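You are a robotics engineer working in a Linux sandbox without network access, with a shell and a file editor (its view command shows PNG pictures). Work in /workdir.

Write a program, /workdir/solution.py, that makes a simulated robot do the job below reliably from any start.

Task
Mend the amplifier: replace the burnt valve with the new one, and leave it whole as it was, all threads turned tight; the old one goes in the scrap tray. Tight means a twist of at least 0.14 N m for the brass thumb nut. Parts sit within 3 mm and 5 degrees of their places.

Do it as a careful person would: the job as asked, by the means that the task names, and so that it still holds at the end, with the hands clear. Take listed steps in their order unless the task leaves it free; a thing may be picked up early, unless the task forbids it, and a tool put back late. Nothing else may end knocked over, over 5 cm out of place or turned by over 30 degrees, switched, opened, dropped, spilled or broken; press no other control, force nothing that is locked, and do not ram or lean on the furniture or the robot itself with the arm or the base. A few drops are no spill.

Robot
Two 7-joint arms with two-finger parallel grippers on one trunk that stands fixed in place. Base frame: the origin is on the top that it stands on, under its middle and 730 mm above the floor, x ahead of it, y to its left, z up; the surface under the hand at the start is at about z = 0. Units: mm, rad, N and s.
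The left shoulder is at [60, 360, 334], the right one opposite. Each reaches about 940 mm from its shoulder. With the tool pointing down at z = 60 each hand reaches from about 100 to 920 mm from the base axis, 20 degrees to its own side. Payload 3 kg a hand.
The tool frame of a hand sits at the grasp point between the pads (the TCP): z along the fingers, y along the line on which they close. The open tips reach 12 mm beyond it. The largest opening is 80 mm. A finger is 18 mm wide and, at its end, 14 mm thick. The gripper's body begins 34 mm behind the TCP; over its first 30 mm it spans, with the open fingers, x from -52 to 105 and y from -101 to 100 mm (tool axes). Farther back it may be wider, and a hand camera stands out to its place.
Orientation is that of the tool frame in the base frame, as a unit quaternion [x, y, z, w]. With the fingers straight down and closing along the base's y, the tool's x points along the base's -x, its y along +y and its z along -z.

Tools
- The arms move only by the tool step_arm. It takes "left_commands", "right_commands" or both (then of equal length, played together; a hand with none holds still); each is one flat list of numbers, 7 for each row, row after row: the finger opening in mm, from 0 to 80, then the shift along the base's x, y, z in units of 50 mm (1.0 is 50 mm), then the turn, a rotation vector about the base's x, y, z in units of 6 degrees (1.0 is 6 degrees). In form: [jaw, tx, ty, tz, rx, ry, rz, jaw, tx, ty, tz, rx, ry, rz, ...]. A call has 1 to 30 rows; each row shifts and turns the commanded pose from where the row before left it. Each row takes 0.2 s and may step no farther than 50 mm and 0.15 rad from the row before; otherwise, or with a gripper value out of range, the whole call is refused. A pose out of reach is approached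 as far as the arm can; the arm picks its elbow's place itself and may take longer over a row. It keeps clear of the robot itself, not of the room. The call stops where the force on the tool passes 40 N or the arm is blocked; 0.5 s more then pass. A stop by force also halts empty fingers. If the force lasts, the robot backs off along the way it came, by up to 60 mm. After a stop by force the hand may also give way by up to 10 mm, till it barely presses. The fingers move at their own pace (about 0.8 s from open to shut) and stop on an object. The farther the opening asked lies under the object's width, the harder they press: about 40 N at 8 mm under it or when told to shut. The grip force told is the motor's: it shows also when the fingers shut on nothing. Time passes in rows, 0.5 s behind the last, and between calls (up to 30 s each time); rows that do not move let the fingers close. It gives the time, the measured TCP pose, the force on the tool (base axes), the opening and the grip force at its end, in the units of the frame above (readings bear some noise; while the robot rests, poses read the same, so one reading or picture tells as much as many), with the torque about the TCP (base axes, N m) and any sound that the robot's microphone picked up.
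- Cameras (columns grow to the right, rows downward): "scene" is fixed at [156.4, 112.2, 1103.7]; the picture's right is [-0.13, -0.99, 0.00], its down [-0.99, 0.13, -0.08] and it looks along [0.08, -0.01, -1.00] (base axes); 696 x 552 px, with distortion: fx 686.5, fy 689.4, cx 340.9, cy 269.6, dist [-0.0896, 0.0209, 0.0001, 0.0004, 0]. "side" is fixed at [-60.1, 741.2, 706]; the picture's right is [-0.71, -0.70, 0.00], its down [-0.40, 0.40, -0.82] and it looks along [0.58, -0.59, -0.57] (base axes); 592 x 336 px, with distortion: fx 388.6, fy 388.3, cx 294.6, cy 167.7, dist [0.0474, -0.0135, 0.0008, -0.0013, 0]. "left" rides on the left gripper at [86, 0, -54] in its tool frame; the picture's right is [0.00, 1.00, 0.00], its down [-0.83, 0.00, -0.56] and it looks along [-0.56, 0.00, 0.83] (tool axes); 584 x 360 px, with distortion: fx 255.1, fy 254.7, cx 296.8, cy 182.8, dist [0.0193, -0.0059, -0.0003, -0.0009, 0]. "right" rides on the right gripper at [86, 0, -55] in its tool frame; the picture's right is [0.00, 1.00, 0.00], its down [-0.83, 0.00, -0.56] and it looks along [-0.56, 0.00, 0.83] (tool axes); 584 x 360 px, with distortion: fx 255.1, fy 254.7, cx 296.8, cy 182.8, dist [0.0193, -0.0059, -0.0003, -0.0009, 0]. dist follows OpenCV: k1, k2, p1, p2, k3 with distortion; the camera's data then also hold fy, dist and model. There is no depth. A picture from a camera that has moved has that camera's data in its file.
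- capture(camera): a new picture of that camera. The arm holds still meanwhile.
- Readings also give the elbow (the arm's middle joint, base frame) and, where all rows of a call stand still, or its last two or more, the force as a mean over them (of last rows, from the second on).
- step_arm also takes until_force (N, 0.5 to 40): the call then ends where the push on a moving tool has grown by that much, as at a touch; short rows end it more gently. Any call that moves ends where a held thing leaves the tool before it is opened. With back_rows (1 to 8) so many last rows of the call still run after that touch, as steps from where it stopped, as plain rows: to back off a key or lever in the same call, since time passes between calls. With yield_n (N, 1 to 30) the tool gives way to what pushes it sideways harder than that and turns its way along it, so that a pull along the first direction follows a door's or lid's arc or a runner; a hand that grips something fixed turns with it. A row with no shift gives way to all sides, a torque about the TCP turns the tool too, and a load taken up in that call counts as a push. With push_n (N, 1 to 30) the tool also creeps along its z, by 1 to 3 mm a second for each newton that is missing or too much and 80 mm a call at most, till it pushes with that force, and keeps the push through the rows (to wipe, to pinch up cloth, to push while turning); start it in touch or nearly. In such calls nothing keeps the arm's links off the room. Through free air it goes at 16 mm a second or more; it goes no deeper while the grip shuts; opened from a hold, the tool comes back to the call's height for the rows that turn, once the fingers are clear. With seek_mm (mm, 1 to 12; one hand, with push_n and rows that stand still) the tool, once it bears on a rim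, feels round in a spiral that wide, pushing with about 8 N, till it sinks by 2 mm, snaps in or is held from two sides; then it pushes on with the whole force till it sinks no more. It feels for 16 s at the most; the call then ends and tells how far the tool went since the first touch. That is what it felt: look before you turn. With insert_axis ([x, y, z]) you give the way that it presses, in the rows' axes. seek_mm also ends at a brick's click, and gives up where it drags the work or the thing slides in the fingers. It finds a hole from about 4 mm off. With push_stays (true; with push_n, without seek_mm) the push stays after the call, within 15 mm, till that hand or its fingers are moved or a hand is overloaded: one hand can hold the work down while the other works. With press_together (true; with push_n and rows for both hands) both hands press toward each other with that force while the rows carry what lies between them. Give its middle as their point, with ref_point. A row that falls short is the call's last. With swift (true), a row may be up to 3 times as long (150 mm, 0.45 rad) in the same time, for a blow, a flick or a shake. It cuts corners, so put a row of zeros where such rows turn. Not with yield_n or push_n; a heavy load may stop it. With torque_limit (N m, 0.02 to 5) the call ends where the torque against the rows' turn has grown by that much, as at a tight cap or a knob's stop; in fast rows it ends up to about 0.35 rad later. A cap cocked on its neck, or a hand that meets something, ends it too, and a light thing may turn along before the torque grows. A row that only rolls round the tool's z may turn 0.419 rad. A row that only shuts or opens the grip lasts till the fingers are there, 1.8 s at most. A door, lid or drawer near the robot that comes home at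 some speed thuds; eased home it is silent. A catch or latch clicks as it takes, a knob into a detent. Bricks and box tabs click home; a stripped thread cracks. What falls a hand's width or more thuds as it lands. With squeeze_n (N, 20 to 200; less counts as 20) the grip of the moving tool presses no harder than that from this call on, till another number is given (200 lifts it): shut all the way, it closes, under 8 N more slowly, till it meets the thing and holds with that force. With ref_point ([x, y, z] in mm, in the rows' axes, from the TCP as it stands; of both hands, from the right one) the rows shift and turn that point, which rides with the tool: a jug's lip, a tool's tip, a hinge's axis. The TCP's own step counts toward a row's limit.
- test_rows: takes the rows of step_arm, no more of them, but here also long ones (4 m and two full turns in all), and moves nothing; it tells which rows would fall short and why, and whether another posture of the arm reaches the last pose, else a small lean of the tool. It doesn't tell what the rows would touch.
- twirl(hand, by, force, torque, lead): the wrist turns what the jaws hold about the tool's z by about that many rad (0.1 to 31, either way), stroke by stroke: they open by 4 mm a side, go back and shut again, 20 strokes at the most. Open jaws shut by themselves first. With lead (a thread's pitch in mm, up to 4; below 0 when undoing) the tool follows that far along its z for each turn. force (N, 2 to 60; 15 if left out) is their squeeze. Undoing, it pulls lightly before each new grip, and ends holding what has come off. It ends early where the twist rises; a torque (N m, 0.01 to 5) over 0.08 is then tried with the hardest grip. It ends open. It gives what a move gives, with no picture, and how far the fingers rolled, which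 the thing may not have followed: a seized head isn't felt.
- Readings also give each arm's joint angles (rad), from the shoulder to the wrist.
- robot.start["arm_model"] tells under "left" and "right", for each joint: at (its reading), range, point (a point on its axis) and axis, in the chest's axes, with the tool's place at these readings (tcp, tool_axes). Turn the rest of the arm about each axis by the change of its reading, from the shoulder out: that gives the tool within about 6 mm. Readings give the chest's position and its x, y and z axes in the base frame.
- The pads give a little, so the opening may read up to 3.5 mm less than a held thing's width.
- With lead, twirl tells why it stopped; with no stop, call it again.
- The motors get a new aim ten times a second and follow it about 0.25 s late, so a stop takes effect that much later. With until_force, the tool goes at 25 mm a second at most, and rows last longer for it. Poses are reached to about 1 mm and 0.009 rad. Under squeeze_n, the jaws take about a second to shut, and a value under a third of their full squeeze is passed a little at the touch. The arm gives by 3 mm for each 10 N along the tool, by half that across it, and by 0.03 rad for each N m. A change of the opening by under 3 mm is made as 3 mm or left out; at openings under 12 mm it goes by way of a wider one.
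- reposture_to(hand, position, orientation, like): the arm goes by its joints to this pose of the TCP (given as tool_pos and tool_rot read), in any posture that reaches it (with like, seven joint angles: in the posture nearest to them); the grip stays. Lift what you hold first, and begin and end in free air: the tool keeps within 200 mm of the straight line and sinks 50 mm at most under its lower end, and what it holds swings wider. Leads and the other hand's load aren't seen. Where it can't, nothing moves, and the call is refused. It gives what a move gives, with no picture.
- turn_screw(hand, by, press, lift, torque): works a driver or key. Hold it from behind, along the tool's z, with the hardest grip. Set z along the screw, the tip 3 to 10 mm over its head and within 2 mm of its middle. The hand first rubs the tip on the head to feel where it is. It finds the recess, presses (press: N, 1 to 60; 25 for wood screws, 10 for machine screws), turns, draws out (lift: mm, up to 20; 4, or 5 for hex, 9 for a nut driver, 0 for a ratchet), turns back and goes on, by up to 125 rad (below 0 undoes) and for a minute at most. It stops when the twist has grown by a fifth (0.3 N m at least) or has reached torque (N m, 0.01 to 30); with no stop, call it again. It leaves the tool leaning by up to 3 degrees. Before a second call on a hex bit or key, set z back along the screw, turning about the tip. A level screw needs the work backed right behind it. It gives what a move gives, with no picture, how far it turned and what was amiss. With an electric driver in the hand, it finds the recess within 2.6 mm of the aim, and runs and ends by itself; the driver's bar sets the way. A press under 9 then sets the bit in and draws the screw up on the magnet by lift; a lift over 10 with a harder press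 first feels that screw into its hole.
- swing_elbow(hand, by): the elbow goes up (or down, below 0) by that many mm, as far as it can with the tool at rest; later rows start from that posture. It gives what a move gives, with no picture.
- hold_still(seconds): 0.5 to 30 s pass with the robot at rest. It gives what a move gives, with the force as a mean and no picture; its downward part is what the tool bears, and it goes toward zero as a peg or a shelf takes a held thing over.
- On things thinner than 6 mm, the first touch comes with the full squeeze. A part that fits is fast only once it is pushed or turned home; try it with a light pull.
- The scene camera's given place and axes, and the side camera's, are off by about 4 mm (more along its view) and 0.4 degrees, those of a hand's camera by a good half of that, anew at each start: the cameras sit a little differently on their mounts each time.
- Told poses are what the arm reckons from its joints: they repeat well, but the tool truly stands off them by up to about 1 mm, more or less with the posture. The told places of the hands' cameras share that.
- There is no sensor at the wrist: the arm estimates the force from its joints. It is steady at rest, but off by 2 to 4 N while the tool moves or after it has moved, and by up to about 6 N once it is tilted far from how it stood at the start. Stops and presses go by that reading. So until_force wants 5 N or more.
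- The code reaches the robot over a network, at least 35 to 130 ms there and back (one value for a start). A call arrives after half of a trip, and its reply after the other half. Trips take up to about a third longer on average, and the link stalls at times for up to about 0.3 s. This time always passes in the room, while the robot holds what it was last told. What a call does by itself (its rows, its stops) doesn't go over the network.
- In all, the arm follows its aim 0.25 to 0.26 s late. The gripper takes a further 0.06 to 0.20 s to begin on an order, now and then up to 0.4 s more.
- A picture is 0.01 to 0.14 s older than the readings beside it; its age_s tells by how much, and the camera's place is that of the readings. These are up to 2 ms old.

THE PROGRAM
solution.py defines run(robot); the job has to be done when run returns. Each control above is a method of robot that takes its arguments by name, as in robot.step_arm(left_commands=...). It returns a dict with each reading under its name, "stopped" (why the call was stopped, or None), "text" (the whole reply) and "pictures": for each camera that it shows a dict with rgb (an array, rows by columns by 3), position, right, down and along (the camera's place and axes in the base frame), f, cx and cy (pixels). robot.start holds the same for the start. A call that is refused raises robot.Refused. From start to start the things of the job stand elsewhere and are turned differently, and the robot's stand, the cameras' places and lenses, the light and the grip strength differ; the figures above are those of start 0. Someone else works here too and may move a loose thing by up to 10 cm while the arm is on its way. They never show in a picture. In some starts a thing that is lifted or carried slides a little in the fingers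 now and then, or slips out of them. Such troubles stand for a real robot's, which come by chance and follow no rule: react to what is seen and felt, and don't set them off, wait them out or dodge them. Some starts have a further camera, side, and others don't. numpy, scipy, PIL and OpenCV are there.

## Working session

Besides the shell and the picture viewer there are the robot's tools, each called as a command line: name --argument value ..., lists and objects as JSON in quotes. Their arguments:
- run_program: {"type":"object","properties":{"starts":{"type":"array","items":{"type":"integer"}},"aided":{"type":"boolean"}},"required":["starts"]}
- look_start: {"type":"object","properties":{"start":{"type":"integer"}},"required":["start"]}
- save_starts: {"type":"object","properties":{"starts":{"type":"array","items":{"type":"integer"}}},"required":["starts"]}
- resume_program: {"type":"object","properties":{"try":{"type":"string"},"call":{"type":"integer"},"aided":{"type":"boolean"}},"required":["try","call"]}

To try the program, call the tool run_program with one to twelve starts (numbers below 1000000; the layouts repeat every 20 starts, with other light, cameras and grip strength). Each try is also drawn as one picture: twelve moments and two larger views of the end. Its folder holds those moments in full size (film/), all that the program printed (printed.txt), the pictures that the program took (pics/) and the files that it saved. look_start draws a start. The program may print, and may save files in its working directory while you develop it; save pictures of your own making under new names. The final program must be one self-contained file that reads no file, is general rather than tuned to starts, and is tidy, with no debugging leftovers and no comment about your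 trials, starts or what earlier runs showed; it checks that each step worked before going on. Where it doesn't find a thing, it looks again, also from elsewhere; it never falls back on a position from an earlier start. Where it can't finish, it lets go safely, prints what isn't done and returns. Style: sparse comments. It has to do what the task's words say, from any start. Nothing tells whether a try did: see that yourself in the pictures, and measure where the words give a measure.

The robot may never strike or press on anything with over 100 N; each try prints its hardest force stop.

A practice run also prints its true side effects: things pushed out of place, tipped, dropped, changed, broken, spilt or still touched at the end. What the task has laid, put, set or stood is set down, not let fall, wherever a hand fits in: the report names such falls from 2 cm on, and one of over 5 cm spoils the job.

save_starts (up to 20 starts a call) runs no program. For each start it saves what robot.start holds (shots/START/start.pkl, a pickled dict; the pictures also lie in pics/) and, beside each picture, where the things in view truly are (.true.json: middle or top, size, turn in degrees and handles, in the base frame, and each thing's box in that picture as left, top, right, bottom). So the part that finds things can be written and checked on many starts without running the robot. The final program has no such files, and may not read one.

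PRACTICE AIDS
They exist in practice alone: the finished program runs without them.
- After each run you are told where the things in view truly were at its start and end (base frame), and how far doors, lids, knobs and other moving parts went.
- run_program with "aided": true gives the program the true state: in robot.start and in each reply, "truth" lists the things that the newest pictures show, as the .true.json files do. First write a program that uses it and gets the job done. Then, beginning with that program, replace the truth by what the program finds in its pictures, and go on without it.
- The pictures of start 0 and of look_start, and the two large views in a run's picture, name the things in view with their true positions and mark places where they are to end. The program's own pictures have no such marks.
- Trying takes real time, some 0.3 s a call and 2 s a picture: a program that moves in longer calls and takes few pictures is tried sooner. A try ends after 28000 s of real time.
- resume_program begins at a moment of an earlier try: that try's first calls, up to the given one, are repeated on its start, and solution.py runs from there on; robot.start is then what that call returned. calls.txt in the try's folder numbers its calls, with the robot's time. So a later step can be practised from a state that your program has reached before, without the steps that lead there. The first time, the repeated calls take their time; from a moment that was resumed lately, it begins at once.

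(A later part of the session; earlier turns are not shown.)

run_program --starts '[1012,1013,1014,1015,1016,1017,1018,1019,1020,1021,1022,1023]'

```text
start 1012: the program ran to its end; ended at 793 s after 520 calls; force stops 0; side effects: none; picture: runs/069_start1012/film.png
truly, at the start (base frame, mm): valve cage middle [352.0, 75.0, 117.0], turned -90.0 degrees; new valve middle [253.0, 147.0, 25.0], turned -111.0 degrees; output valve middle [352.0, 75.0, 93.0], turned -90.0 degrees; rectifier valve middle [352.0, 19.0, 90.0], turned -90.0 degrees; valve shield middle [352.0, 131.0, 98.0], turned -90.0 degrees; brass thumb nut middle [352.0, 199.0, 70.0], turned -90.0 degrees; brass thumb nut middle [352.0, -49.0, 70.0], turned -90.0 degrees; scrap tray top [439.0, -215.0, 14.0], turned -90.0 degrees; leaflet middle [604.0, 75.0, 143.0], turned -90.0 degrees
truly, at the end (base frame, mm): valve cage middle [354.0, 75.0, 117.0], turned -90.0 degrees; new valve middle [353.0, 131.0, 88.0], turned -91.0 degrees; output valve middle [353.0, 75.0, 93.0], turned -90.0 degrees; rectifier valve middle [353.0, 19.0, 90.0], turned -90.0 degrees; valve shield middle [353.0, 131.0, 98.0], turned -90.0 degrees; brass thumb nut middle [353.0, 199.0, 70.0], turned 62.0 degrees; brass thumb nut middle [353.0, -49.0, 70.0], turned -59.0 degrees; burnt valve middle [426.0, -208.0, 28.0], turned -159.0 degrees; scrap tray top [440.0, -215.0, 14.0], turned -90.0 degrees

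start 1013: the program ran to its end; ended at 733 s after 499 calls; force stops 0; side effects: none; picture: runs/069_start1013/film.png
truly, at the start (base frame, mm): valve cage middle [352.0, 75.0, 117.0], turned -90.0 degrees; new valve middle [297.0, 283.0, 25.0], turned 60.0 degrees; output valve middle [352.0, 75.0, 93.0], turned -90.0 degrees; rectifier valve middle [352.0, 19.0, 90.0], turned -90.0 degrees; valve shield middle [352.0, 131.0, 98.0], turned -90.0 degrees; brass thumb nut middle [352.0, 199.0, 70.0], turned -90.0 degrees; brass thumb nut middle [353.0, -49.0, 70.0], turned -90.0 degrees; scrap tray top [440.0, -215.0, 14.0], turned -90.0 degrees; leaflet middle [604.0, 75.0, 143.0], turned -90.0 degrees; scrap tray middle [440.0, -215.0, 24.0], turned -90.0 degrees
truly, at the end (base frame, mm): valve cage middle [352.0, 74.0, 117.0], turned -90.0 degrees; new valve middle [352.0, 131.0, 88.0], turned -89.0 degrees; output valve middle [352.0, 75.0, 93.0], turned -90.0 degrees; rectifier valve middle [352.0, 19.0, 90.0], turned -90.0 degrees; valve shield middle [352.0, 131.0, 98.0], turned -90.0 degrees; brass thumb nut middle [352.0, 199.0, 70.0], turned 20.0 degrees; brass thumb nut middle [352.0, -49.0, 70.0], turned 43.0 degrees; burnt valve middle [433.0, -214.0, 28.0], turned -153.0 degrees; scrap tray top [440.0, -215.0, 14.0], turned -90.0 degrees

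start 1014: the program ran to its end; ended at 778 s after 491 calls; force stops 0; side effects: none; picture: runs/069_start1014/film.png
truly, at the start (base frame, mm): valve cage middle [352.0, 75.0, 117.0], turned -90.0 degrees; new valve middle [356.0, 353.0, 25.0], turned 150.0 degrees; output valve middle [352.0, 75.0, 93.0], turned -90.0 degrees; rectifier valve middle [352.0, 19.0, 90.0], turned -90.0 degrees; valve shield middle [352.0, 131.0, 98.0], turned -90.0 degrees; brass thumb nut middle [352.0, 199.0, 70.0], turned -90.0 degrees; brass thumb nut middle [352.0, -49.0, 70.0], turned -90.0 degrees; scrap tray top [439.0, -215.0, 14.0], turned -90.0 degrees; leaflet middle [604.0, 75.0, 143.0], turned -90.0 degrees; scrap tray middle [439.0, -215.0, 24.0], turned -90.0 degrees; amplifier chassis middle [385.0, 75.0, 66.0], turned -90.0 degrees; blue job board middle [440.0, 75.0, 13.0], turned -90.0 degrees
truly, at the end (base frame, mm): valve cage middle [353.0, 75.0, 117.0], turned -90.0 degrees; new valve middle [353.0, 131.0, 88.0], turned -90.0 degrees; output valve middle [352.0, 75.0, 93.0], turned -90.0 degrees; rectifier valve middle [352.0, 19.0, 90.0], turned -90.0 degrees; valve shield middle [352.0, 131.0, 98.0], turned -90.0 degrees; brass thumb nut middle [353.0, 199.0, 70.0], turned -49.0 degrees; brass thumb nut middle [352.0, -49.0, 70.0], turned -105.0 degrees; burnt valve middle [430.0, -219.0, 28.0], turned -156.0 degrees; scrap tray top [440.0, -215.0, 14.0], turned -90.0 degrees

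start 1015: the program ran to its end; ended at 778 s after 516 calls; force stops 0; side effects: none; picture: runs/069_start1015/film.png
truly, at the start (base frame, mm): valve cage middle [352.0, 75.0, 117.0], turned -90.0 degrees; new valve middle [432.0, 372.0, 25.0], turned -25.0 degrees; output valve middle [352.0, 75.0, 93.0], turned -90.0 degrees; rectifier valve middle [352.0, 19.0, 90.0], turned -90.0 degrees; valve shield middle [352.0, 131.0, 98.0], turned -90.0 degrees; brass thumb nut middle [352.0, 199.0, 70.0], turned -90.0 degrees; brass thumb nut middle [352.0, -49.0, 70.0], turned -90.0 degrees; scrap tray top [439.0, -215.0, 14.0], turned -90.0 degrees; leaflet middle [604.0, 75.0, 143.0], turned -90.0 degrees; amplifier chassis middle [385.0, 75.0, 66.0], turned -90.0 degrees; scrap tray middle [439.0, -215.0, 24.0], turned -90.0 degrees
truly, at the end (base frame, mm): valve cage middle [352.0, 75.0, 117.0], turned -90.0 degrees; new valve middle [353.0, 131.0, 88.0], turned -89.0 degrees; output valve middle [353.0, 75.0, 93.0], turned -90.0 degrees; rectifier valve middle [353.0, 19.0, 90.0], turned -90.0 degrees; valve shield middle [353.0, 131.0, 98.0], turned -90.0 degrees; brass thumb nut middle [353.0, 199.0, 70.0], turned -23.0 degrees; brass thumb nut middle [353.0, -49.0, 70.0], turned -107.0 degrees; burnt valve middle [430.0, -216.0, 28.0], turned -153.0 degrees; scrap tray top [440.0, -215.0, 14.0], turned -90.0 degrees

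start 1016: the program ran to its end; ended at 723 s after 485 calls; force stops 0; side effects: none; picture: runs/069_start1016/film.png
truly, at the start (base frame, mm): valve cage middle [352.0, 75.0, 117.0], turned -90.0 degrees; new valve middle [392.0, 295.0, 25.0], turned 93.0 degrees; output valve middle [352.0, 75.0, 93.0], turned -90.0 degrees; rectifier valve middle [352.0, 19.0, 90.0], turned -90.0 degrees; valve shield middle [352.0, 131.0, 98.0], turned -90.0 degrees; brass thumb nut middle [352.0, 199.0, 70.0], turned -90.0 degrees; brass thumb nut middle [352.0, -49.0, 70.0], turned -90.0 degrees; scrap tray top [439.0, -215.0, 14.0], turned -90.0 degrees; leaflet middle [604.0, 75.0, 143.0], turned -90.0 degrees; scrap tray middle [439.0, -215.0, 24.0], turned -90.0 degrees
truly, at the end (base frame, mm): valve cage middle [353.0, 74.0, 117.0], turned -90.0 degrees; new valve middle [353.0, 131.0, 88.0], turned -89.0 degrees; output valve middle [353.0, 75.0, 93.0], turned -90.0 degrees; rectifier valve middle [353.0, 19.0, 90.0], turned -90.0 degrees; valve shield middle [353.0, 131.0, 98.0], turned -91.0 degrees; brass thumb nut middle [353.0, 199.0, 70.0], turned -39.0 degrees; brass thumb nut middle [352.0, -49.0, 70.0], turned 77.0 degrees; burnt valve middle [434.0, -224.0, 28.0], turned -155.0 degrees; scrap tray top [440.0, -215.0, 14.0], turned -90.0 degrees

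start 1017: the program ran to its end; ended at 759 s after 496 calls; force stops 0; side effects: none; picture: runs/069_start1017/film.png
truly, at the start (base frame, mm): valve cage middle [352.0, 125.0, 117.0], turned -90.0 degrees; new valve middle [410.0, 442.0, 25.0], turned 84.0 degrees; output valve middle [352.0, 125.0, 93.0], turned -90.0 degrees; rectifier valve middle [352.0, 69.0, 90.0], turned -90.0 degrees; valve shield middle [352.0, 181.0, 98.0], turned -90.0 degrees; brass thumb nut middle [352.0, 249.0, 70.0], turned -90.0 degrees; brass thumb nut middle [352.0, 1.0, 70.0], turned -90.0 degrees; scrap tray top [440.0, -165.0, 14.0], turned -90.0 degrees; leaflet middle [604.0, 125.0, 143.0], turned -90.0 degrees; scrap tray middle [440.0, -165.0, 24.0], turned -90.0 degrees; amplifier chassis middle [385.0, 125.0, 66.0], turned -90.0 degrees
truly, at the end (base frame, mm): valve cage middle [352.0, 125.0, 117.0], turned -90.0 degrees; new valve middle [352.0, 181.0, 87.0], turned -90.0 degrees; output valve middle [352.0, 125.0, 93.0], turned -90.0 degrees; rectifier valve middle [352.0, 69.0, 90.0], turned -90.0 degrees; valve shield middle [352.0, 181.0, 98.0], turned -90.0 degrees; brass thumb nut middle [352.0, 249.0, 70.0], turned -119.0 degrees; brass thumb nut middle [352.0, 1.0, 70.0], turned -19.0 degrees; burnt valve middle [428.0, -168.0, 28.0], turned -157.0 degrees; scrap tray top [440.0, -165.0, 14.0], turned -90.0 degrees

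start 1018: the program ran to its end; ended at 769 s after 524 calls; force stops 0; side effects: none; picture: runs/069_start1018/film.png
truly, at the start (base frame, mm): valve cage middle [352.0, 125.0, 117.0], turned -90.0 degrees; new valve middle [376.0, 413.0, 25.0], turned -143.0 degrees; output valve middle [352.0, 125.0, 93.0], turned -90.0 degrees; rectifier valve middle [352.0, 69.0, 90.0], turned -90.0 degrees; valve shield middle [352.0, 181.0, 98.0], turned -90.0 degrees; brass thumb nut middle [352.0, 249.0, 70.0], turned -90.0 degrees; brass thumb nut middle [352.0, 1.0, 70.0], turned -90.0 degrees; scrap tray top [439.0, -165.0, 14.0], turned -90.0 degrees; leaflet middle [604.0, 125.0, 143.0], turned -90.0 degrees; scrap tray middle [439.0, -165.0, 24.0], turned -90.0 degrees
truly, at the end (base frame, mm): valve cage middle [353.0, 125.0, 117.0], turned -90.0 degrees; new valve middle [352.0, 181.0, 87.0], turned -92.0 degrees; output valve middle [352.0, 125.0, 93.0], turned -90.0 degrees; rectifier valve middle [352.0, 69.0, 90.0], turned -90.0 degrees; valve shield middle [352.0, 181.0, 98.0], turned -90.0 degrees; brass thumb nut middle [352.0, 249.0, 70.0], turned -127.0 degrees; brass thumb nut middle [352.0, 1.0, 70.0], turned 44.0 degrees; burnt valve middle [433.0, -170.0, 28.0], turned -153.0 degrees; scrap tray top [440.0, -165.0, 14.0], turned -90.0 degrees

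start 1019: the program ran to its end; ended at 768 s after 493 calls; force stops 0; side effects: none; picture: runs/069_start1019/film.png
truly, at the start (base frame, mm): valve cage middle [352.0, 75.0, 117.0], turned -90.0 degrees; new valve middle [341.0, 285.0, 25.0], turned 145.0 degrees; output valve middle [352.0, 75.0, 93.0], turned -90.0 degrees; rectifier valve middle [352.0, 19.0, 90.0], turned -90.0 degrees; valve shield middle [352.0, 131.0, 98.0], turned -90.0 degrees; brass thumb nut middle [352.0, 199.0, 70.0], turned -90.0 degrees; brass thumb nut middle [352.0, -49.0, 70.0], turned -90.0 degrees; scrap tray top [439.0, -215.0, 14.0], turned -90.0 degrees; leaflet middle [604.0, 75.0, 143.0], turned -90.0 degrees; scrap tray middle [439.0, -215.0, 24.0], turned -90.0 degrees
truly, at the end (base frame, mm): valve cage middle [352.0, 74.0, 117.0], turned -90.0 degrees; new valve middle [353.0, 131.0, 87.0], turned -89.0 degrees; output valve middle [353.0, 75.0, 93.0], turned -90.0 degrees; rectifier valve middle [353.0, 19.0, 90.0], turned -90.0 degrees; valve shield middle [353.0, 131.0, 98.0], turned -91.0 degrees; brass thumb nut middle [352.0, 199.0, 70.0], turned 114.0 degrees; brass thumb nut middle [353.0, -49.0, 70.0], turned 134.0 degrees; burnt valve middle [439.0, -215.0, 29.0], turned -70.0 degrees; scrap tray top [439.0, -215.0, 14.0], turned -90.0 degrees

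start 1020: the program ran to its end; ended at 813 s after 538 calls; force stops 0; side effects: none; picture: runs/069_start1020/film.png
truly, at the start (base frame, mm): valve cage middle [352.0, 125.0, 117.0], turned -90.0 degrees; new valve middle [389.0, 397.0, 25.0], turned -123.0 degrees; output valve middle [352.0, 125.0, 93.0], turned -90.0 degrees; rectifier valve middle [352.0, 69.0, 90.0], turned -90.0 degrees; valve shield middle [352.0, 181.0, 98.0], turned -90.0 degrees; brass thumb nut middle [352.0, 249.0, 70.0], turned -90.0 degrees; brass thumb nut middle [352.0, 1.0, 70.0], turned -90.0 degrees; scrap tray top [439.0, -165.0, 14.0], turned -90.0 degrees; leaflet middle [604.0, 125.0, 143.0], turned -90.0 degrees; scrap tray middle [439.0, -165.0, 24.0], turned -90.0 degrees; amplifier chassis middle [385.0, 125.0, 66.0], turned -90.0 degrees
truly, at the end (base frame, mm): valve cage middle [353.0, 124.0, 117.0], turned -90.0 degrees; new valve middle [353.0, 181.0, 88.0], turned -90.0 degrees; output valve middle [353.0, 125.0, 93.0], turned -90.0 degrees; rectifier valve middle [353.0, 69.0, 90.0], turned -90.0 degrees; valve shield middle [353.0, 181.0, 98.0], turned -90.0 degrees; brass thumb nut middle [353.0, 249.0, 70.0], turned 16.0 degrees; brass thumb nut middle [353.0, 1.0, 70.0], turned -47.0 degrees; burnt valve middle [437.0, -170.0, 28.0], turned -158.0 degrees; scrap tray top [440.0, -165.0, 14.0], turned -90.0 degrees

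start 1021: the program ran to its end; ended at 748 s after 504 calls; force stops 0; side effects: none; picture: runs/069_start1021/film.png
truly, at the start (base frame, mm): valve cage middle [352.0, 75.0, 117.0], turned -90.0 degrees; new valve middle [261.0, 184.0, 25.0], turned -173.0 degrees; output valve middle [352.0, 75.0, 93.0], turned -90.0 degrees; rectifier valve middle [352.0, 19.0, 90.0], turned -90.0 degrees; valve shield middle [352.0, 131.0, 98.0], turned -90.0 degrees; brass thumb nut middle [352.0, 199.0, 70.0], turned -90.0 degrees; brass thumb nut middle [352.0, -49.0, 70.0], turned -90.0 degrees; scrap tray top [439.0, -215.0, 14.0], turned -90.0 degrees; scrap tray middle [439.0, -215.0, 24.0], turned -90.0 degrees; leaflet middle [604.0, 75.0, 143.0], turned -90.0 degrees; amplifier chassis middle [385.0, 75.0, 66.0], turned -90.0 degrees
truly, at the end (base frame, mm): valve cage middle [353.0, 75.0, 117.0], turned -90.0 degrees; new valve middle [353.0, 131.0, 88.0], turned -90.0 degrees; output valve middle [353.0, 75.0, 93.0], turned -90.0 degrees; rectifier valve middle [353.0, 19.0, 90.0], turned -90.0 degrees; valve shield middle [353.0, 131.0, 98.0], turned -89.0 degrees; brass thumb nut middle [353.0, 199.0, 70.0], turned -111.0 degrees; brass thumb nut middle [353.0, -49.0, 70.0], turned -70.0 degrees; burnt valve middle [435.0, -217.0, 28.0], turned -158.0 degrees; scrap tray top [440.0, -215.0, 14.0], turned -90.0 degrees

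start 1022: the program ran to its end; ended at 724 s after 490 calls; force stops 0; side effects: none; picture: runs/069_start1022/film.png
truly, at the start (base frame, mm): valve cage middle [352.0, 75.0, 117.0], turned -90.0 degrees; new valve middle [353.0, 257.0, 25.0], turned -56.0 degrees; output valve middle [352.0, 75.0, 93.0], turned -90.0 degrees; rectifier valve middle [352.0, 19.0, 90.0], turned -90.0 degrees; valve shield middle [352.0, 131.0, 98.0], turned -90.0 degrees; brass thumb nut middle [352.0, 199.0, 70.0], turned -90.0 degrees; brass thumb nut middle [352.0, -49.0, 70.0], turned -90.0 degrees; scrap tray top [439.0, -215.0, 14.0], turned -90.0 degrees; leaflet middle [604.0, 75.0, 143.0], turned -90.0 degrees; amplifier chassis middle [385.0, 75.0, 66.0], turned -90.0 degrees; blue job board middle [440.0, 75.0, 13.0], turned -90.0 degrees; scrap tray middle [439.0, -215.0, 24.0], turned -90.0 degrees
truly, at the end (base frame, mm): valve cage middle [354.0, 74.0, 117.0], turned -90.0 degrees; new valve middle [353.0, 131.0, 88.0], turned -89.0 degrees; output valve middle [353.0, 75.0, 93.0], turned -90.0 degrees; rectifier valve middle [353.0, 19.0, 90.0], turned -90.0 degrees; valve shield middle [353.0, 131.0, 98.0], turned -90.0 degrees; brass thumb nut middle [353.0, 199.0, 70.0], turned -175.0 degrees; brass thumb nut middle [353.0, -49.0, 70.0], turned -168.0 degrees; burnt valve middle [432.0, -215.0, 28.0], turned -153.0 degrees; scrap tray top [440.0, -215.0, 14.0], turned -90.0 degrees

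start 1023: the program ran to its end; ended at 815 s after 516 calls; force stops 0; side effects: none; picture: runs/069_start1023/film.png
truly, at the start (base frame, mm): valve cage middle [352.0, 25.0, 117.0], turned -90.0 degrees; new valve middle [391.0, 294.0, 25.0], turned 89.0 degrees; output valve middle [352.0, 25.0, 93.0], turned -90.0 degrees; rectifier valve middle [352.0, -31.0, 90.0], turned -90.0 degrees; valve shield middle [352.0, 81.0, 98.0], turned -90.0 degrees; brass thumb nut middle [352.0, 149.0, 70.0], turned -90.0 degrees; brass thumb nut middle [352.0, -99.0, 70.0], turned -90.0 degrees; scrap tray top [439.0, -265.0, 14.0], turned -90.0 degrees; leaflet middle [604.0, 25.0, 143.0], turned -90.0 degrees; scrap tray middle [439.0, -265.0, 24.0], turned -90.0 degrees; amplifier chassis middle [385.0, 25.0, 66.0], turned -90.0 degrees; blue job board middle [440.0, 25.0, 13.0], turned -90.0 degrees
truly, at the end (base frame, mm): valve cage middle [353.0, 25.0, 117.0], turned -90.0 degrees; new valve middle [353.0, 81.0, 88.0], turned -91.0 degrees; output valve middle [353.0, 25.0, 93.0], turned -90.0 degrees; rectifier valve middle [353.0, -31.0, 90.0], turned -90.0 degrees; valve shield middle [353.0, 81.0, 98.0], turned -90.0 degrees; brass thumb nut middle [353.0, 149.0, 70.0], turned 154.0 degrees; brass thumb nut middle [353.0, -99.0, 70.0], turned -70.0 degrees; burnt valve middle [433.0, -265.0, 28.0], turned -155.0 degrees; scrap tray top [439.0, -265.0, 14.0], turned -90.0 degrees
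```

```bash
cd /workdir && for d in runs/069_start*; do echo "== $d"; cat $d/printed.txt | head -10; grep -i -c "thud\|crack" $d/calls.txt; done; head -5 runs/069_start1012/calls.txt | cut -c1-300
```

```text
== runs/069_start1012
0
== runs/069_start1013
0
== runs/069_start1014
0
== runs/069_start1015
0
== runs/069_start1016
0
== runs/069_start1017
0
== runs/069_start1018
0
== runs/069_start1019
0
== runs/069_start1020
0
== runs/069_start1021
0
== runs/069_start1022
0
== runs/069_start1023
0
1 1.6 s step_arm
2 1.7 s capture
3 1.9 s capture
4 3.2 s step_arm
5 3.2 s capture
```

View /workdir/runs/069_start1020/film.png

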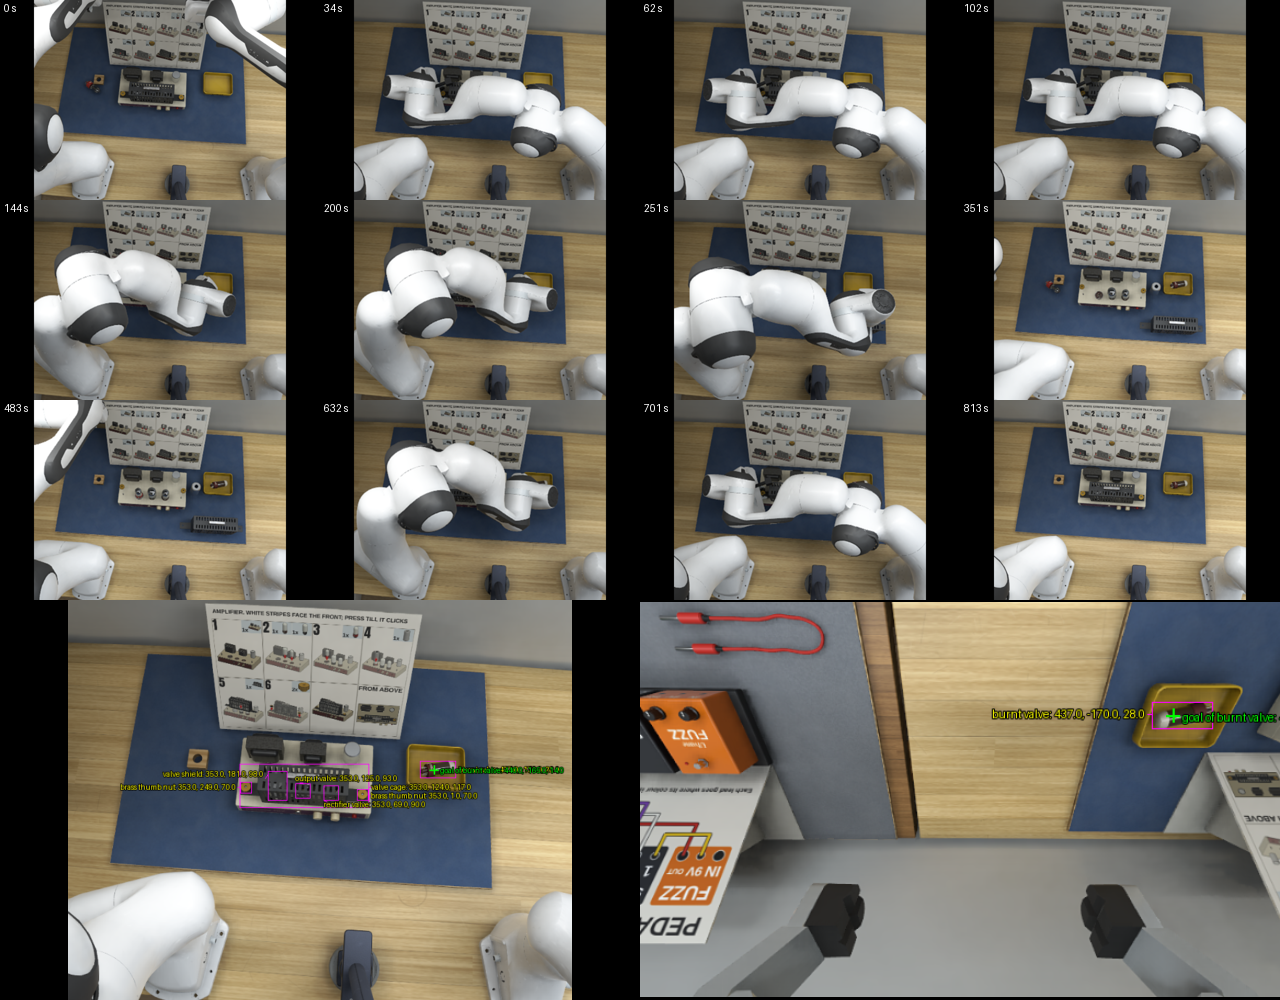

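```bash
cd /workdir && sed -n 420,830p solution.py
```

```text
def shows_tray(view, pose):
    """Whether the rim of the tray is still at this pose."""
    outlines = (rectangle(*np.add(TRAY, (-d, d, -d, d)), TRAY_Z)[:, 0] for d in (-9, 22))
    inner, outer = (view.sample(view.warm, place(pose, outline)) for outline in outlines)
    return (inner > 0.33).sum() > 0.7 * np.isfinite(inner).sum() and (outer > 0.35).sum() < 0.15 * np.isfinite(outer).sum()


def holds_valve(view, tray):
    """Whether something of a valve's size covers the yellow floor of the tray."""
    floor = place(tray, grid(np.arange(TRAY[0] + 10, TRAY[1] - 9, CELL), np.arange(TRAY[2] + 10, TRAY[3] - 9, CELL), 30))
    return (view.sample(view.warm, floor) < 0.33).sum() * CELL ** 2 > 1000


def find_shield(view, near, reach):
    return find_disc(view, 2 * np.abs(view.warm) - view.grey / 100, near, 7.8, reach, 0.15)


def find_mouth(view, near):
    return find_disc(view, -view.light, near, 18.3, 8, 0.15)


def can_middle(x, y, rise, floor):
    return np.stack([x, y, floor + 20 * np.abs(np.cos(np.radians(rise))) + 38 * np.abs(np.sin(np.radians(rise)))], -1)


def steel_against(view, floor):
    """1 where the picture shows bare steel, 0 where it shows the mat or the chassis, whichever is the floor."""
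    warmth, half_width, fade = (0.03, 0.2, 0.1) if floor == MAT_Z else (0.015, 0.06, 0.025)
    grey = np.clip((half_width - np.abs(view.warm - warmth)) / fade, 0, 1)
    return grey * np.clip((view.grey / view.mat_grey() - 0.7) / 0.3, 0, 1)


def fit_can(views, points, solids, floor):
    """The best fits of the outline of the shield, fallen on this floor, as (fit, middle, yaw, rise)."""
    steels = [steel_against(view, floor) for view in views]

    def outline(gap):
        around = np.radians([-45, -15, 15, 45])
        ends = [(38 * s, 19 * np.sin(a), 19 * s * np.cos(a), s * gap) for s in (1, -1) for a in around]
        return ends + [(t, s * (20 + gap), 0, 0) for t in (-30, -18, -6, 6, 18, 30) for s in (1, -1)]

    inner, outer = (np.concatenate([outline(gap) for gap in widths]) for widths in ((-1.5, -5, -14), (1.5, 5)))

    def score(poses):
        (yaw, rise), middle = np.radians(poses[:, 2:].T), can_middle(*poses[:, [0, 1, 3]].T, floor)
        along, total = np.stack([np.cos(yaw) * np.cos(rise), np.sin(yaw) * np.cos(rise), np.sin(rise)], 1), 0
        for view, steel in zip(views, steels):
            sight = unit(view.eye - middle)
            across = unit(np.cross(along, sight))
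            bulge = np.cross(along, across) * np.sign((along * sight).sum(1, keepdims=True))
            frame = np.stack([along, across, bulge, np.cross(sight, across)], 1)
            a, b = (np.nan_to_num(view.sample(steel, middle[:, None] + spots @ frame), nan=0.5) for spots in (inner, outer))
            total = total + (a.mean(1) - b.mean(1)) / len(views)
        unsupported = gaps(solids, middle + 38 * along * np.sign(rise)[:, None]) > 30
        return total - (0.06 + 0.3 * unsupported) * (rise != 0) - (gaps(solids, middle) < 12)

    points = points[np.any([view.sample(steel, points) > 0.5 for view, steel in zip(views, steels)], 0)]
    fits = []
    for rise in (0, 30, 50) if len(points) else ():
        trials = np.array([(x, y, yaw, rise) for x, y, _ in points for yaw in range(0, 360, 20)])
        (x, y, yaw, rise), fit = climb(score, trials[np.argmax(score(trials))], (4, 4, 6, min(rise, 6)))
        fits.append((fit, can_middle(x, y, rise, floor), yaw, rise))
    return fits


def find_hole(view, near):
    return find_disc(view, -view.light, near, 10.8, 14, 0.15)


def find_socket(view, near):
    return find_disc(view, -view.light, near, 16.5, 8, 0.15)


def find_stripe(view, foot):
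    """The bearing of the white stripe on the base of an upright valve, whose lower rim is at foot."""
    facing = bearing(view.eye - foot)
    angles = facing + np.arange(-66, 67.0)
    out = np.stack([np.cos(np.radians(angles)), np.sin(np.radians(angles)), 0 * angles], 1)
    wall = view.sample(view.red, foot + BASE_RADIUS * out[:, None] + np.arange(3, 16.0)[:, None] * Z)
    reddest = np.sort(wall, 1)[:, -3]
    dip = np.minimum(reddest[:-28], reddest[28:]) - ndimage.uniform_filter1d(np.nan_to_num(reddest, nan=1), 5)[14:-14]
    dip = np.nan_to_num(dip)
    best = np.argmax(dip)
    near = (np.abs(np.arange(len(dip)) - best) < 12) & (dip > dip[best] / 2)
    return np.average(angles[14:-14][near], weights=dip[near]) if dip[best] > 0.05 else None


def find_base(view, foot, *loose):
    """The middle of the lower rim of an upright valve's base. It may lie off foot sideways and in the loose directions."""
    rim, facing = ring(BASE_RADIUS, 0), rz(bearing(view.eye - foot))
    edges = np.concatenate([rim[rim[:, 0, 0] > 0], segment((-2, -BASE_RADIUS, 17), (-2, -BASE_RADIUS, 1), 1.5),
                            segment((-2, BASE_RADIUS, 1), (-2, BASE_RADIUS, 17), 1.5)]) @ facing.T
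    ways, red = np.array([*loose, Y]) @ facing.T, np.clip(view.red, 0.14, 0.4)
    fits = [fit_edges(view, red, lambda x: edges + foot + x @ ways, shift * np.eye(len(ways))[0], (8, 5, 3, 2), 0.03)
            for shift in (0, -4, -9)]
    x, share = max(fits, key=lambda fit: fit[1])
    return foot + x @ ways if share > 0.35 else None


def block_of(x, y, z, step=9.0):
    spans = [np.linspace(low, high, int(np.ceil((high - low) / step)) + 1) for low, high in (x, y, z)]
    return np.stack(np.meshgrid(*spans), -1).reshape(-1, 3)


def hand_shape(jaw):
    """Points on the fingers, and on the rest of the hand and the wrist, in tool axes."""
    fingers = np.array([(x, side * (jaw / 2 + y), z) for x in (-9, 9) for side in (1, -1)
                        for y, z in ((0, 12), (14, 12), (0, 0), (16, 0), (18, -10), (25, -22), (33, -34))])
    rest = [block_of((-32, 32), (-101, 101), (-34, -34)), block_of((-32, 32), (-101, 101), (-100, -50), 18),
            block_of((-52, -52), (-48, 48), (-100, -45)), block_of((32, 105), (-16, 16), (-46, -46)),
            block_of((105, 105), (-16, 16), (-78, -46))]
    return fingers, np.concatenate(rest + [ring(62, z, 16)[:, 0] for z in range(-250, -100, 30)])


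def gaps(solids, points):
    return np.min([np.maximum(beyond(pose, box, points), points[..., 2] - top) for pose, box, top in solids], 0)


def clearance(solids, points):
    return gaps(solids, points).min() if solids else np.inf


def hand_room(solids, p, axes, jaw):
    fingers, rest = (p + points @ axes.T for points in hand_shape(jaw))
    return min(clearance(solids, np.r_[fingers, rest]), fingers[:, 2].min() - MAT_Z + 3, rest[:, 2].min() - MAT_Z)


def cheapest(choices, cost, count):
    costs = np.array([cost(choice) for choice in choices])
    return [(costs[k], choices[k]) for k in np.argsort(costs)[:count] if np.isfinite(costs[k])]


class Rod:
    """A round part: the middle of its axis, the bearing and the rise of its top end, and the opening that suits it."""

    def __init__(self, middle, yaw, rise, jaw):
        self.middle, self.frame, self.jaw, self.stands = middle, rz(yaw) @ ry(-rise), jaw, rise == 90

    def grasp(self, flip, lean, along, depth, roll=0):
        axes = self.frame @ turn(X, roll) @ pointing(flip, lean)
        return self.middle + along * self.frame[:, 0] - depth * axes[:, 2], axes

    def is_near(self, other):
        return apart(self.middle, other.middle) < 45 and np.allclose(self.frame, other.frame, atol=0.6)

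    def fits_palm(self, p, axes):
        ends = np.concatenate([ring(self.jaw / 2 - 7, z, 12)[:, 0] for z in (-38, 38)])[:, ::-1]
        return ((self.middle + ends @ self.frame.T - p) @ axes[:, 2]).min() > -32


def lying_valve(pose):
    return Rod(at(pose, VALVE_Z), pose[2], 0, 44)


def standing_shield(pose, jaw=48):
    return Rod(at(pose, MAT_Z + 38), pose[2], 90, jaw)


# Grasps of a rod: (flip, lean toward its top end, place along it, distance of the TCP from its axis, roll about it).
ROLLS = (0, 12, -12, 22, -22)
UPRIGHTING, FROM_ABOVE = (0, 45, 9.5, 5, 0), (0, 90, 24, 0, 0)
ON_END = {90: (0, 60, 24, 5, 0), -90: (180, 38, -18, 5, 0)}
RAISING = list(itertools.product((0,), (45, 60), (17, 24), (5, 9), ROLLS))
CARRYING = list(itertools.product((0, 180), (0, 20, -20, 38, -38), (8, 17, -18), (5, 9, 12.5), ROLLS))
EXTRICATING = list(itertools.product((0, 180), (0, 20, -20, 38, -38), (8, -8, 18, -18, 28, -28), (5, 9, 12.5, 16), ROLLS))


def between(start, poses, step, swing):
    """The way from start through these poses, cut into steps."""
    way, (p0, axes0) = [], start
    for p, axes in poses:
        spin = Rotation.from_matrix(axes @ axes0.T).as_rotvec()
        count = int(np.ceil(max(np.linalg.norm(p - p0) / step, np.degrees(np.linalg.norm(spin)) / swing, 1e-6)))
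        way += [(p0 + (p - p0) * k / count, Rotation.from_rotvec(spin * k / count).as_matrix() @ axes0)
                for k in range(1, count + 1)]
        p0, axes0 = p, axes
    return way


class Arm:
    """One arm. aim and aim_axes are the pose that it was last told, held the width of what it carries."""

    def __init__(self, robot, side, readings):
        self.robot, self.side, self.readings = robot, side, readings
        self.shoulder = np.array([60, 360 if side == "left" else -360, 0])
        self.offset, self.balance = np.zeros(3), np.ones(3)
        self.jaw, self.held, self.snapped = 80.0, None, False
        self.sync()

    def read(self, name):
        return np.array(self.readings[f"{self.side}_{name}"], float)

    @property
    def tcp(self):
        return self.read("tool_pos")

    @property
    def axes(self):
        return Rotation.from_quat(self.read("tool_rot")).as_matrix()

    @property
    def opening(self):
        return float(self.read("opening"))

    @property
    def pose(self):
        return self.aim, self.aim_axes

    def sync(self, share=1.0):
        if share == 1:
            self.aim, self.aim_axes = self.tcp, self.axes
        else:
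            error = Rotation.from_matrix(self.axes @ self.aim_axes.T).as_rotvec()
            self.aim = self.aim + share * (self.tcp - self.aim)
            self.aim_axes = Rotation.from_rotvec(share * error).as_matrix() @ self.aim_axes

    def call(self, name, **arguments):
        try:
            reply = getattr(self.robot, name)(**arguments)
        except self.robot.Refused as refusal:
            raise Trouble(f"{name} was refused: {refusal}")
        self.readings.update(reply)
        return reply

    def view(self):
        picture = self.call("capture", camera=self.side)["pictures"][self.side]
        return View(picture, self.tcp, self.axes, self.opening, self.offset, self.balance)

    def rows(self, poses):
        rows, (p0, axes0) = [], self.pose
        for p, axes in poses:
            spin = Rotation.from_matrix(axes @ axes0.T).as_rotvec(degrees=True)
            rows += [self.jaw, *(p - p0) / 50, *spin / 6]
            p0, axes0 = p, axes
        return {f"{self.side}_commands": [float(v) for v in rows]}

    def heading(self, p, axes):
        """The hand's yaw, counted the way that the wrist can turn."""
        outward = bearing(p - self.shoulder)
        return outward + wrap(bearing(axes[:, 1]) - 90 - outward)

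    def route(self, start, end, height):
        """The corners of a way up to this height, across and down."""
        (p0, axes0), (p1, axes1) = start, end
        up, down = at(p0, max(p0[2], height)), at(p1, max(p1[2], height))
        yaws = self.heading(p0, axes0), self.heading(p1, axes1)
        halfway = [((up + down) / 2, pointing(np.mean(yaws)))] if np.ptp(yaws) > 120 else []
        return [(up, axes0)] * int(up[2] > p0[2] + 2) + halfway + [(down, axes1)] + [end] * int(down[2] > p1[2])

    def reaches(self, corners):
        try:
            return "every row is in reach" in self.robot.test_rows(**self.rows(between(self.pose, corners, 90, 45)))["text"]
        except self.robot.Refused:
            return False

    def follow(self, way, **options):
        """Runs the rows. Returns whether a stop that was asked for ended them."""
        for first in range(0, len(way), 30):
            part = [self.pose] + way[first:first + 30]
            reply = self.call("step_arm", **self.rows(part[1:]), **options)
            self.aim, self.aim_axes = part[-1][0].copy(), part[-1][1]
            stop = reply["stopped"] or ""
            short = "out of reach" in reply["text"]
            for sound in re.findall("snap|pop", reply["text"].partition("heard:")[2].split("\n")[0]):
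                self.snapped = sound == "snap"
            touched = "row's line" in stop
            if touched:
                row = min(int(stop.partition("row ")[2].split()[0].strip(":")), len(part) - 1)
                start, along = part[row - 1][0], part[row][0] - part[row - 1][0]
                self.aim = start + along * ((self.tcp - start) @ along) / max(along @ along, 1e-9)
                self.aim_axes = part[row][1] if np.allclose(part[row][1], part[row - 1][1], atol=0.01) else self.axes
            elif stop or short or "push_n" in options:
                self.sync()
            if self.held and ("left the tool" in stop or self.opening < self.held - 6):
                self.held = None
                raise Trouble("a part slipped out of the hand")
            if short:
                self.call("step_arm", **self.rows(between(self.pose, part[:1], 45, 8)[:30]))
                self.sync()
                raise OutOfReach(f"the {self.side} arm can't reach")
            if touched or "torque grew" in stop or stop and "push_n" in options:
                return True
            if stop:
                raise Knock(f"the {self.side} arm was stopped")
        return False

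    def move(self, p=None, axes=None, step=40.0, swing=7.5, **options):
        pose = (self.aim if p is None else np.array(p, float), self.aim_axes if axes is None else axes)
        return self.follow(between(self.pose, [pose], step, swing), **options)

    def shift(self, by, **options):
        return self.move(self.aim + by, **options)

    def rest(self, rows=1, **options):
        return self.follow([self.pose] * rows, **options)

    def fly(self, p, axes, step=40.0):
        """A move through free air, after which the readings tell how far the aim has drifted."""
        self.move(p, axes, step)
        self.sync(0.35)

    def travel(self, p, axes, jaw=None, height=CLEAR_Z):
        """Goes up to this height, sets the jaws there, and goes across and down."""
        step = 30 if self.held else 45
        if self.aim[2] < height - 2:
            self.fly(at(self.aim, height), self.aim_axes, step)
        if jaw and not self.held:
            self.jaw = float(jaw)
        for corner in self.route(self.pose, (np.array(p, float), axes), height):
            self.fly(*corner, step)

    def look_down(self, eye, yaw=0, jaw=80, target=None):
        """A picture from this place, straight down or of the target."""
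        axes = pointing(yaw, CAMERA_LEAN)
        if target is not None:
            axes = Rotation.from_rotvec(np.cross(unit(target - eye), Z)).as_matrix() @ axes
        self.travel(eye - axes @ CAMERA, axes, jaw)
        return self.view()

    def approach(self, p, axes):
        touched = self.move(p, axes, step=8, until_force=9)
        check(not touched or np.linalg.norm(self.tcp - p) < 4.5, "something was in the way of the fingers")

    def touch(self, z, above=24, below=6):
        """Goes down till the tool or its load bears, at about this height. Returns the height."""
        if self.aim[2] > z + above:
            self.move(at(self.aim, z + above), step=25)
        for _ in range(5):
            if not self.move(at(self.aim, z - below), step=5, until_force=5.5) or self.tcp[2] < z + 2:
                break
            height = self.tcp[2]
            self.shift(-1.5 * Z)
            if self.tcp[2] > height - 0.8:
                self.shift(1.5 * Z)
                break
        return self.tcp[2]

    def seek(self, force, width):
        self.rest(3, push_n=force, seek_mm=width, insert_axis=[0, 0, -1])
        return self.tcp[2]

    def press_home(self, force, entered):
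        """Feels for the seat of the held part till the TCP is under the height entered, and pushes till it snaps in."""
        self.rest(4, push_n=10)
        if not self.snapped and self.tcp[2] > entered:
            self.seek(10, 4)
        if not self.snapped and self.tcp[2] < entered:
            for share in (0.6, 0.8, 1):
                if not self.snapped:
                    self.rest(4, push_n=share * force)
            if not self.snapped:
                self.shift(-1.5 * Z)
        return self.snapped

    def open(self, jaw):
        self.held, self.jaw = None, float(jaw)
        self.rest()

    def grip(self, force):
        self.jaw = 0.0
        self.rest(squeeze_n=force)
        return self.opening

    def take(self, force, width):
        """Grips, and tells whether a thing of this width is between the fingers."""
        if abs(self.grip(force) - width) < 3:
            self.held, self.snapped = self.opening, False
        return self.held is not None

    def wound(self, limit):
        return abs(self.read("joint angles")[2]) > limit

    def unwind(self):
        """Goes to a roomy place and brings the elbow back over the arm's line there."""
        home, stuck = at(self.shoulder + 420 * X, 400), False
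        try:
            self.travel(home, DOWN, 80)
        except OutOfReach:
            stuck = True
            check(self.aim[2] > CARRY_Z - 20, f"the {self.side} arm can't get clear")
        if stuck or self.wound(0.2):
            self.call("reposture_to", hand=self.side, position=home.tolist(), like=[0, -0.3, 0, 2.3, 0, 1.1, 0],
                      orientation=Rotation.from_matrix(DOWN).as_quat().tolist())
            self.sync()


class Job:
    def __init__(self, robot):
        readings = dict(robot.start)
        self.left, self.right = Arm(robot, "left", readings), Arm(robot, "right", readings)
        self.arm, self.parked = self.left, []
        self.amp = self.tray = self.block = self.ground = self.leaflet = self.wall = None
        self.cage = self.shield = self.valve = None
        self.nuts, self.studs, self.seats, self.placed = {}, {}, {}, {}
        self.put_down, self.carries = None, []
        self.asides = itertools.cycle([0 * X, 0 * X, 40 * Y, 40 * Y, -40 * X, -40 * X])

    def park(self, arm):
        if arm not in self.parked:
            arm.unwind()
            if self.amp is not None:
                arm.fly((350, self.amp[1] + 540, 440) if arm is self.left else (380, -520, 440), DOWN)
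            self.parked.append(arm)

    def use(self, arm):
        self.park(self.right if arm is self.left else self.left)
        self.arm = arm
        if arm in self.parked:
            self.parked.remove(arm)
        return arm
```

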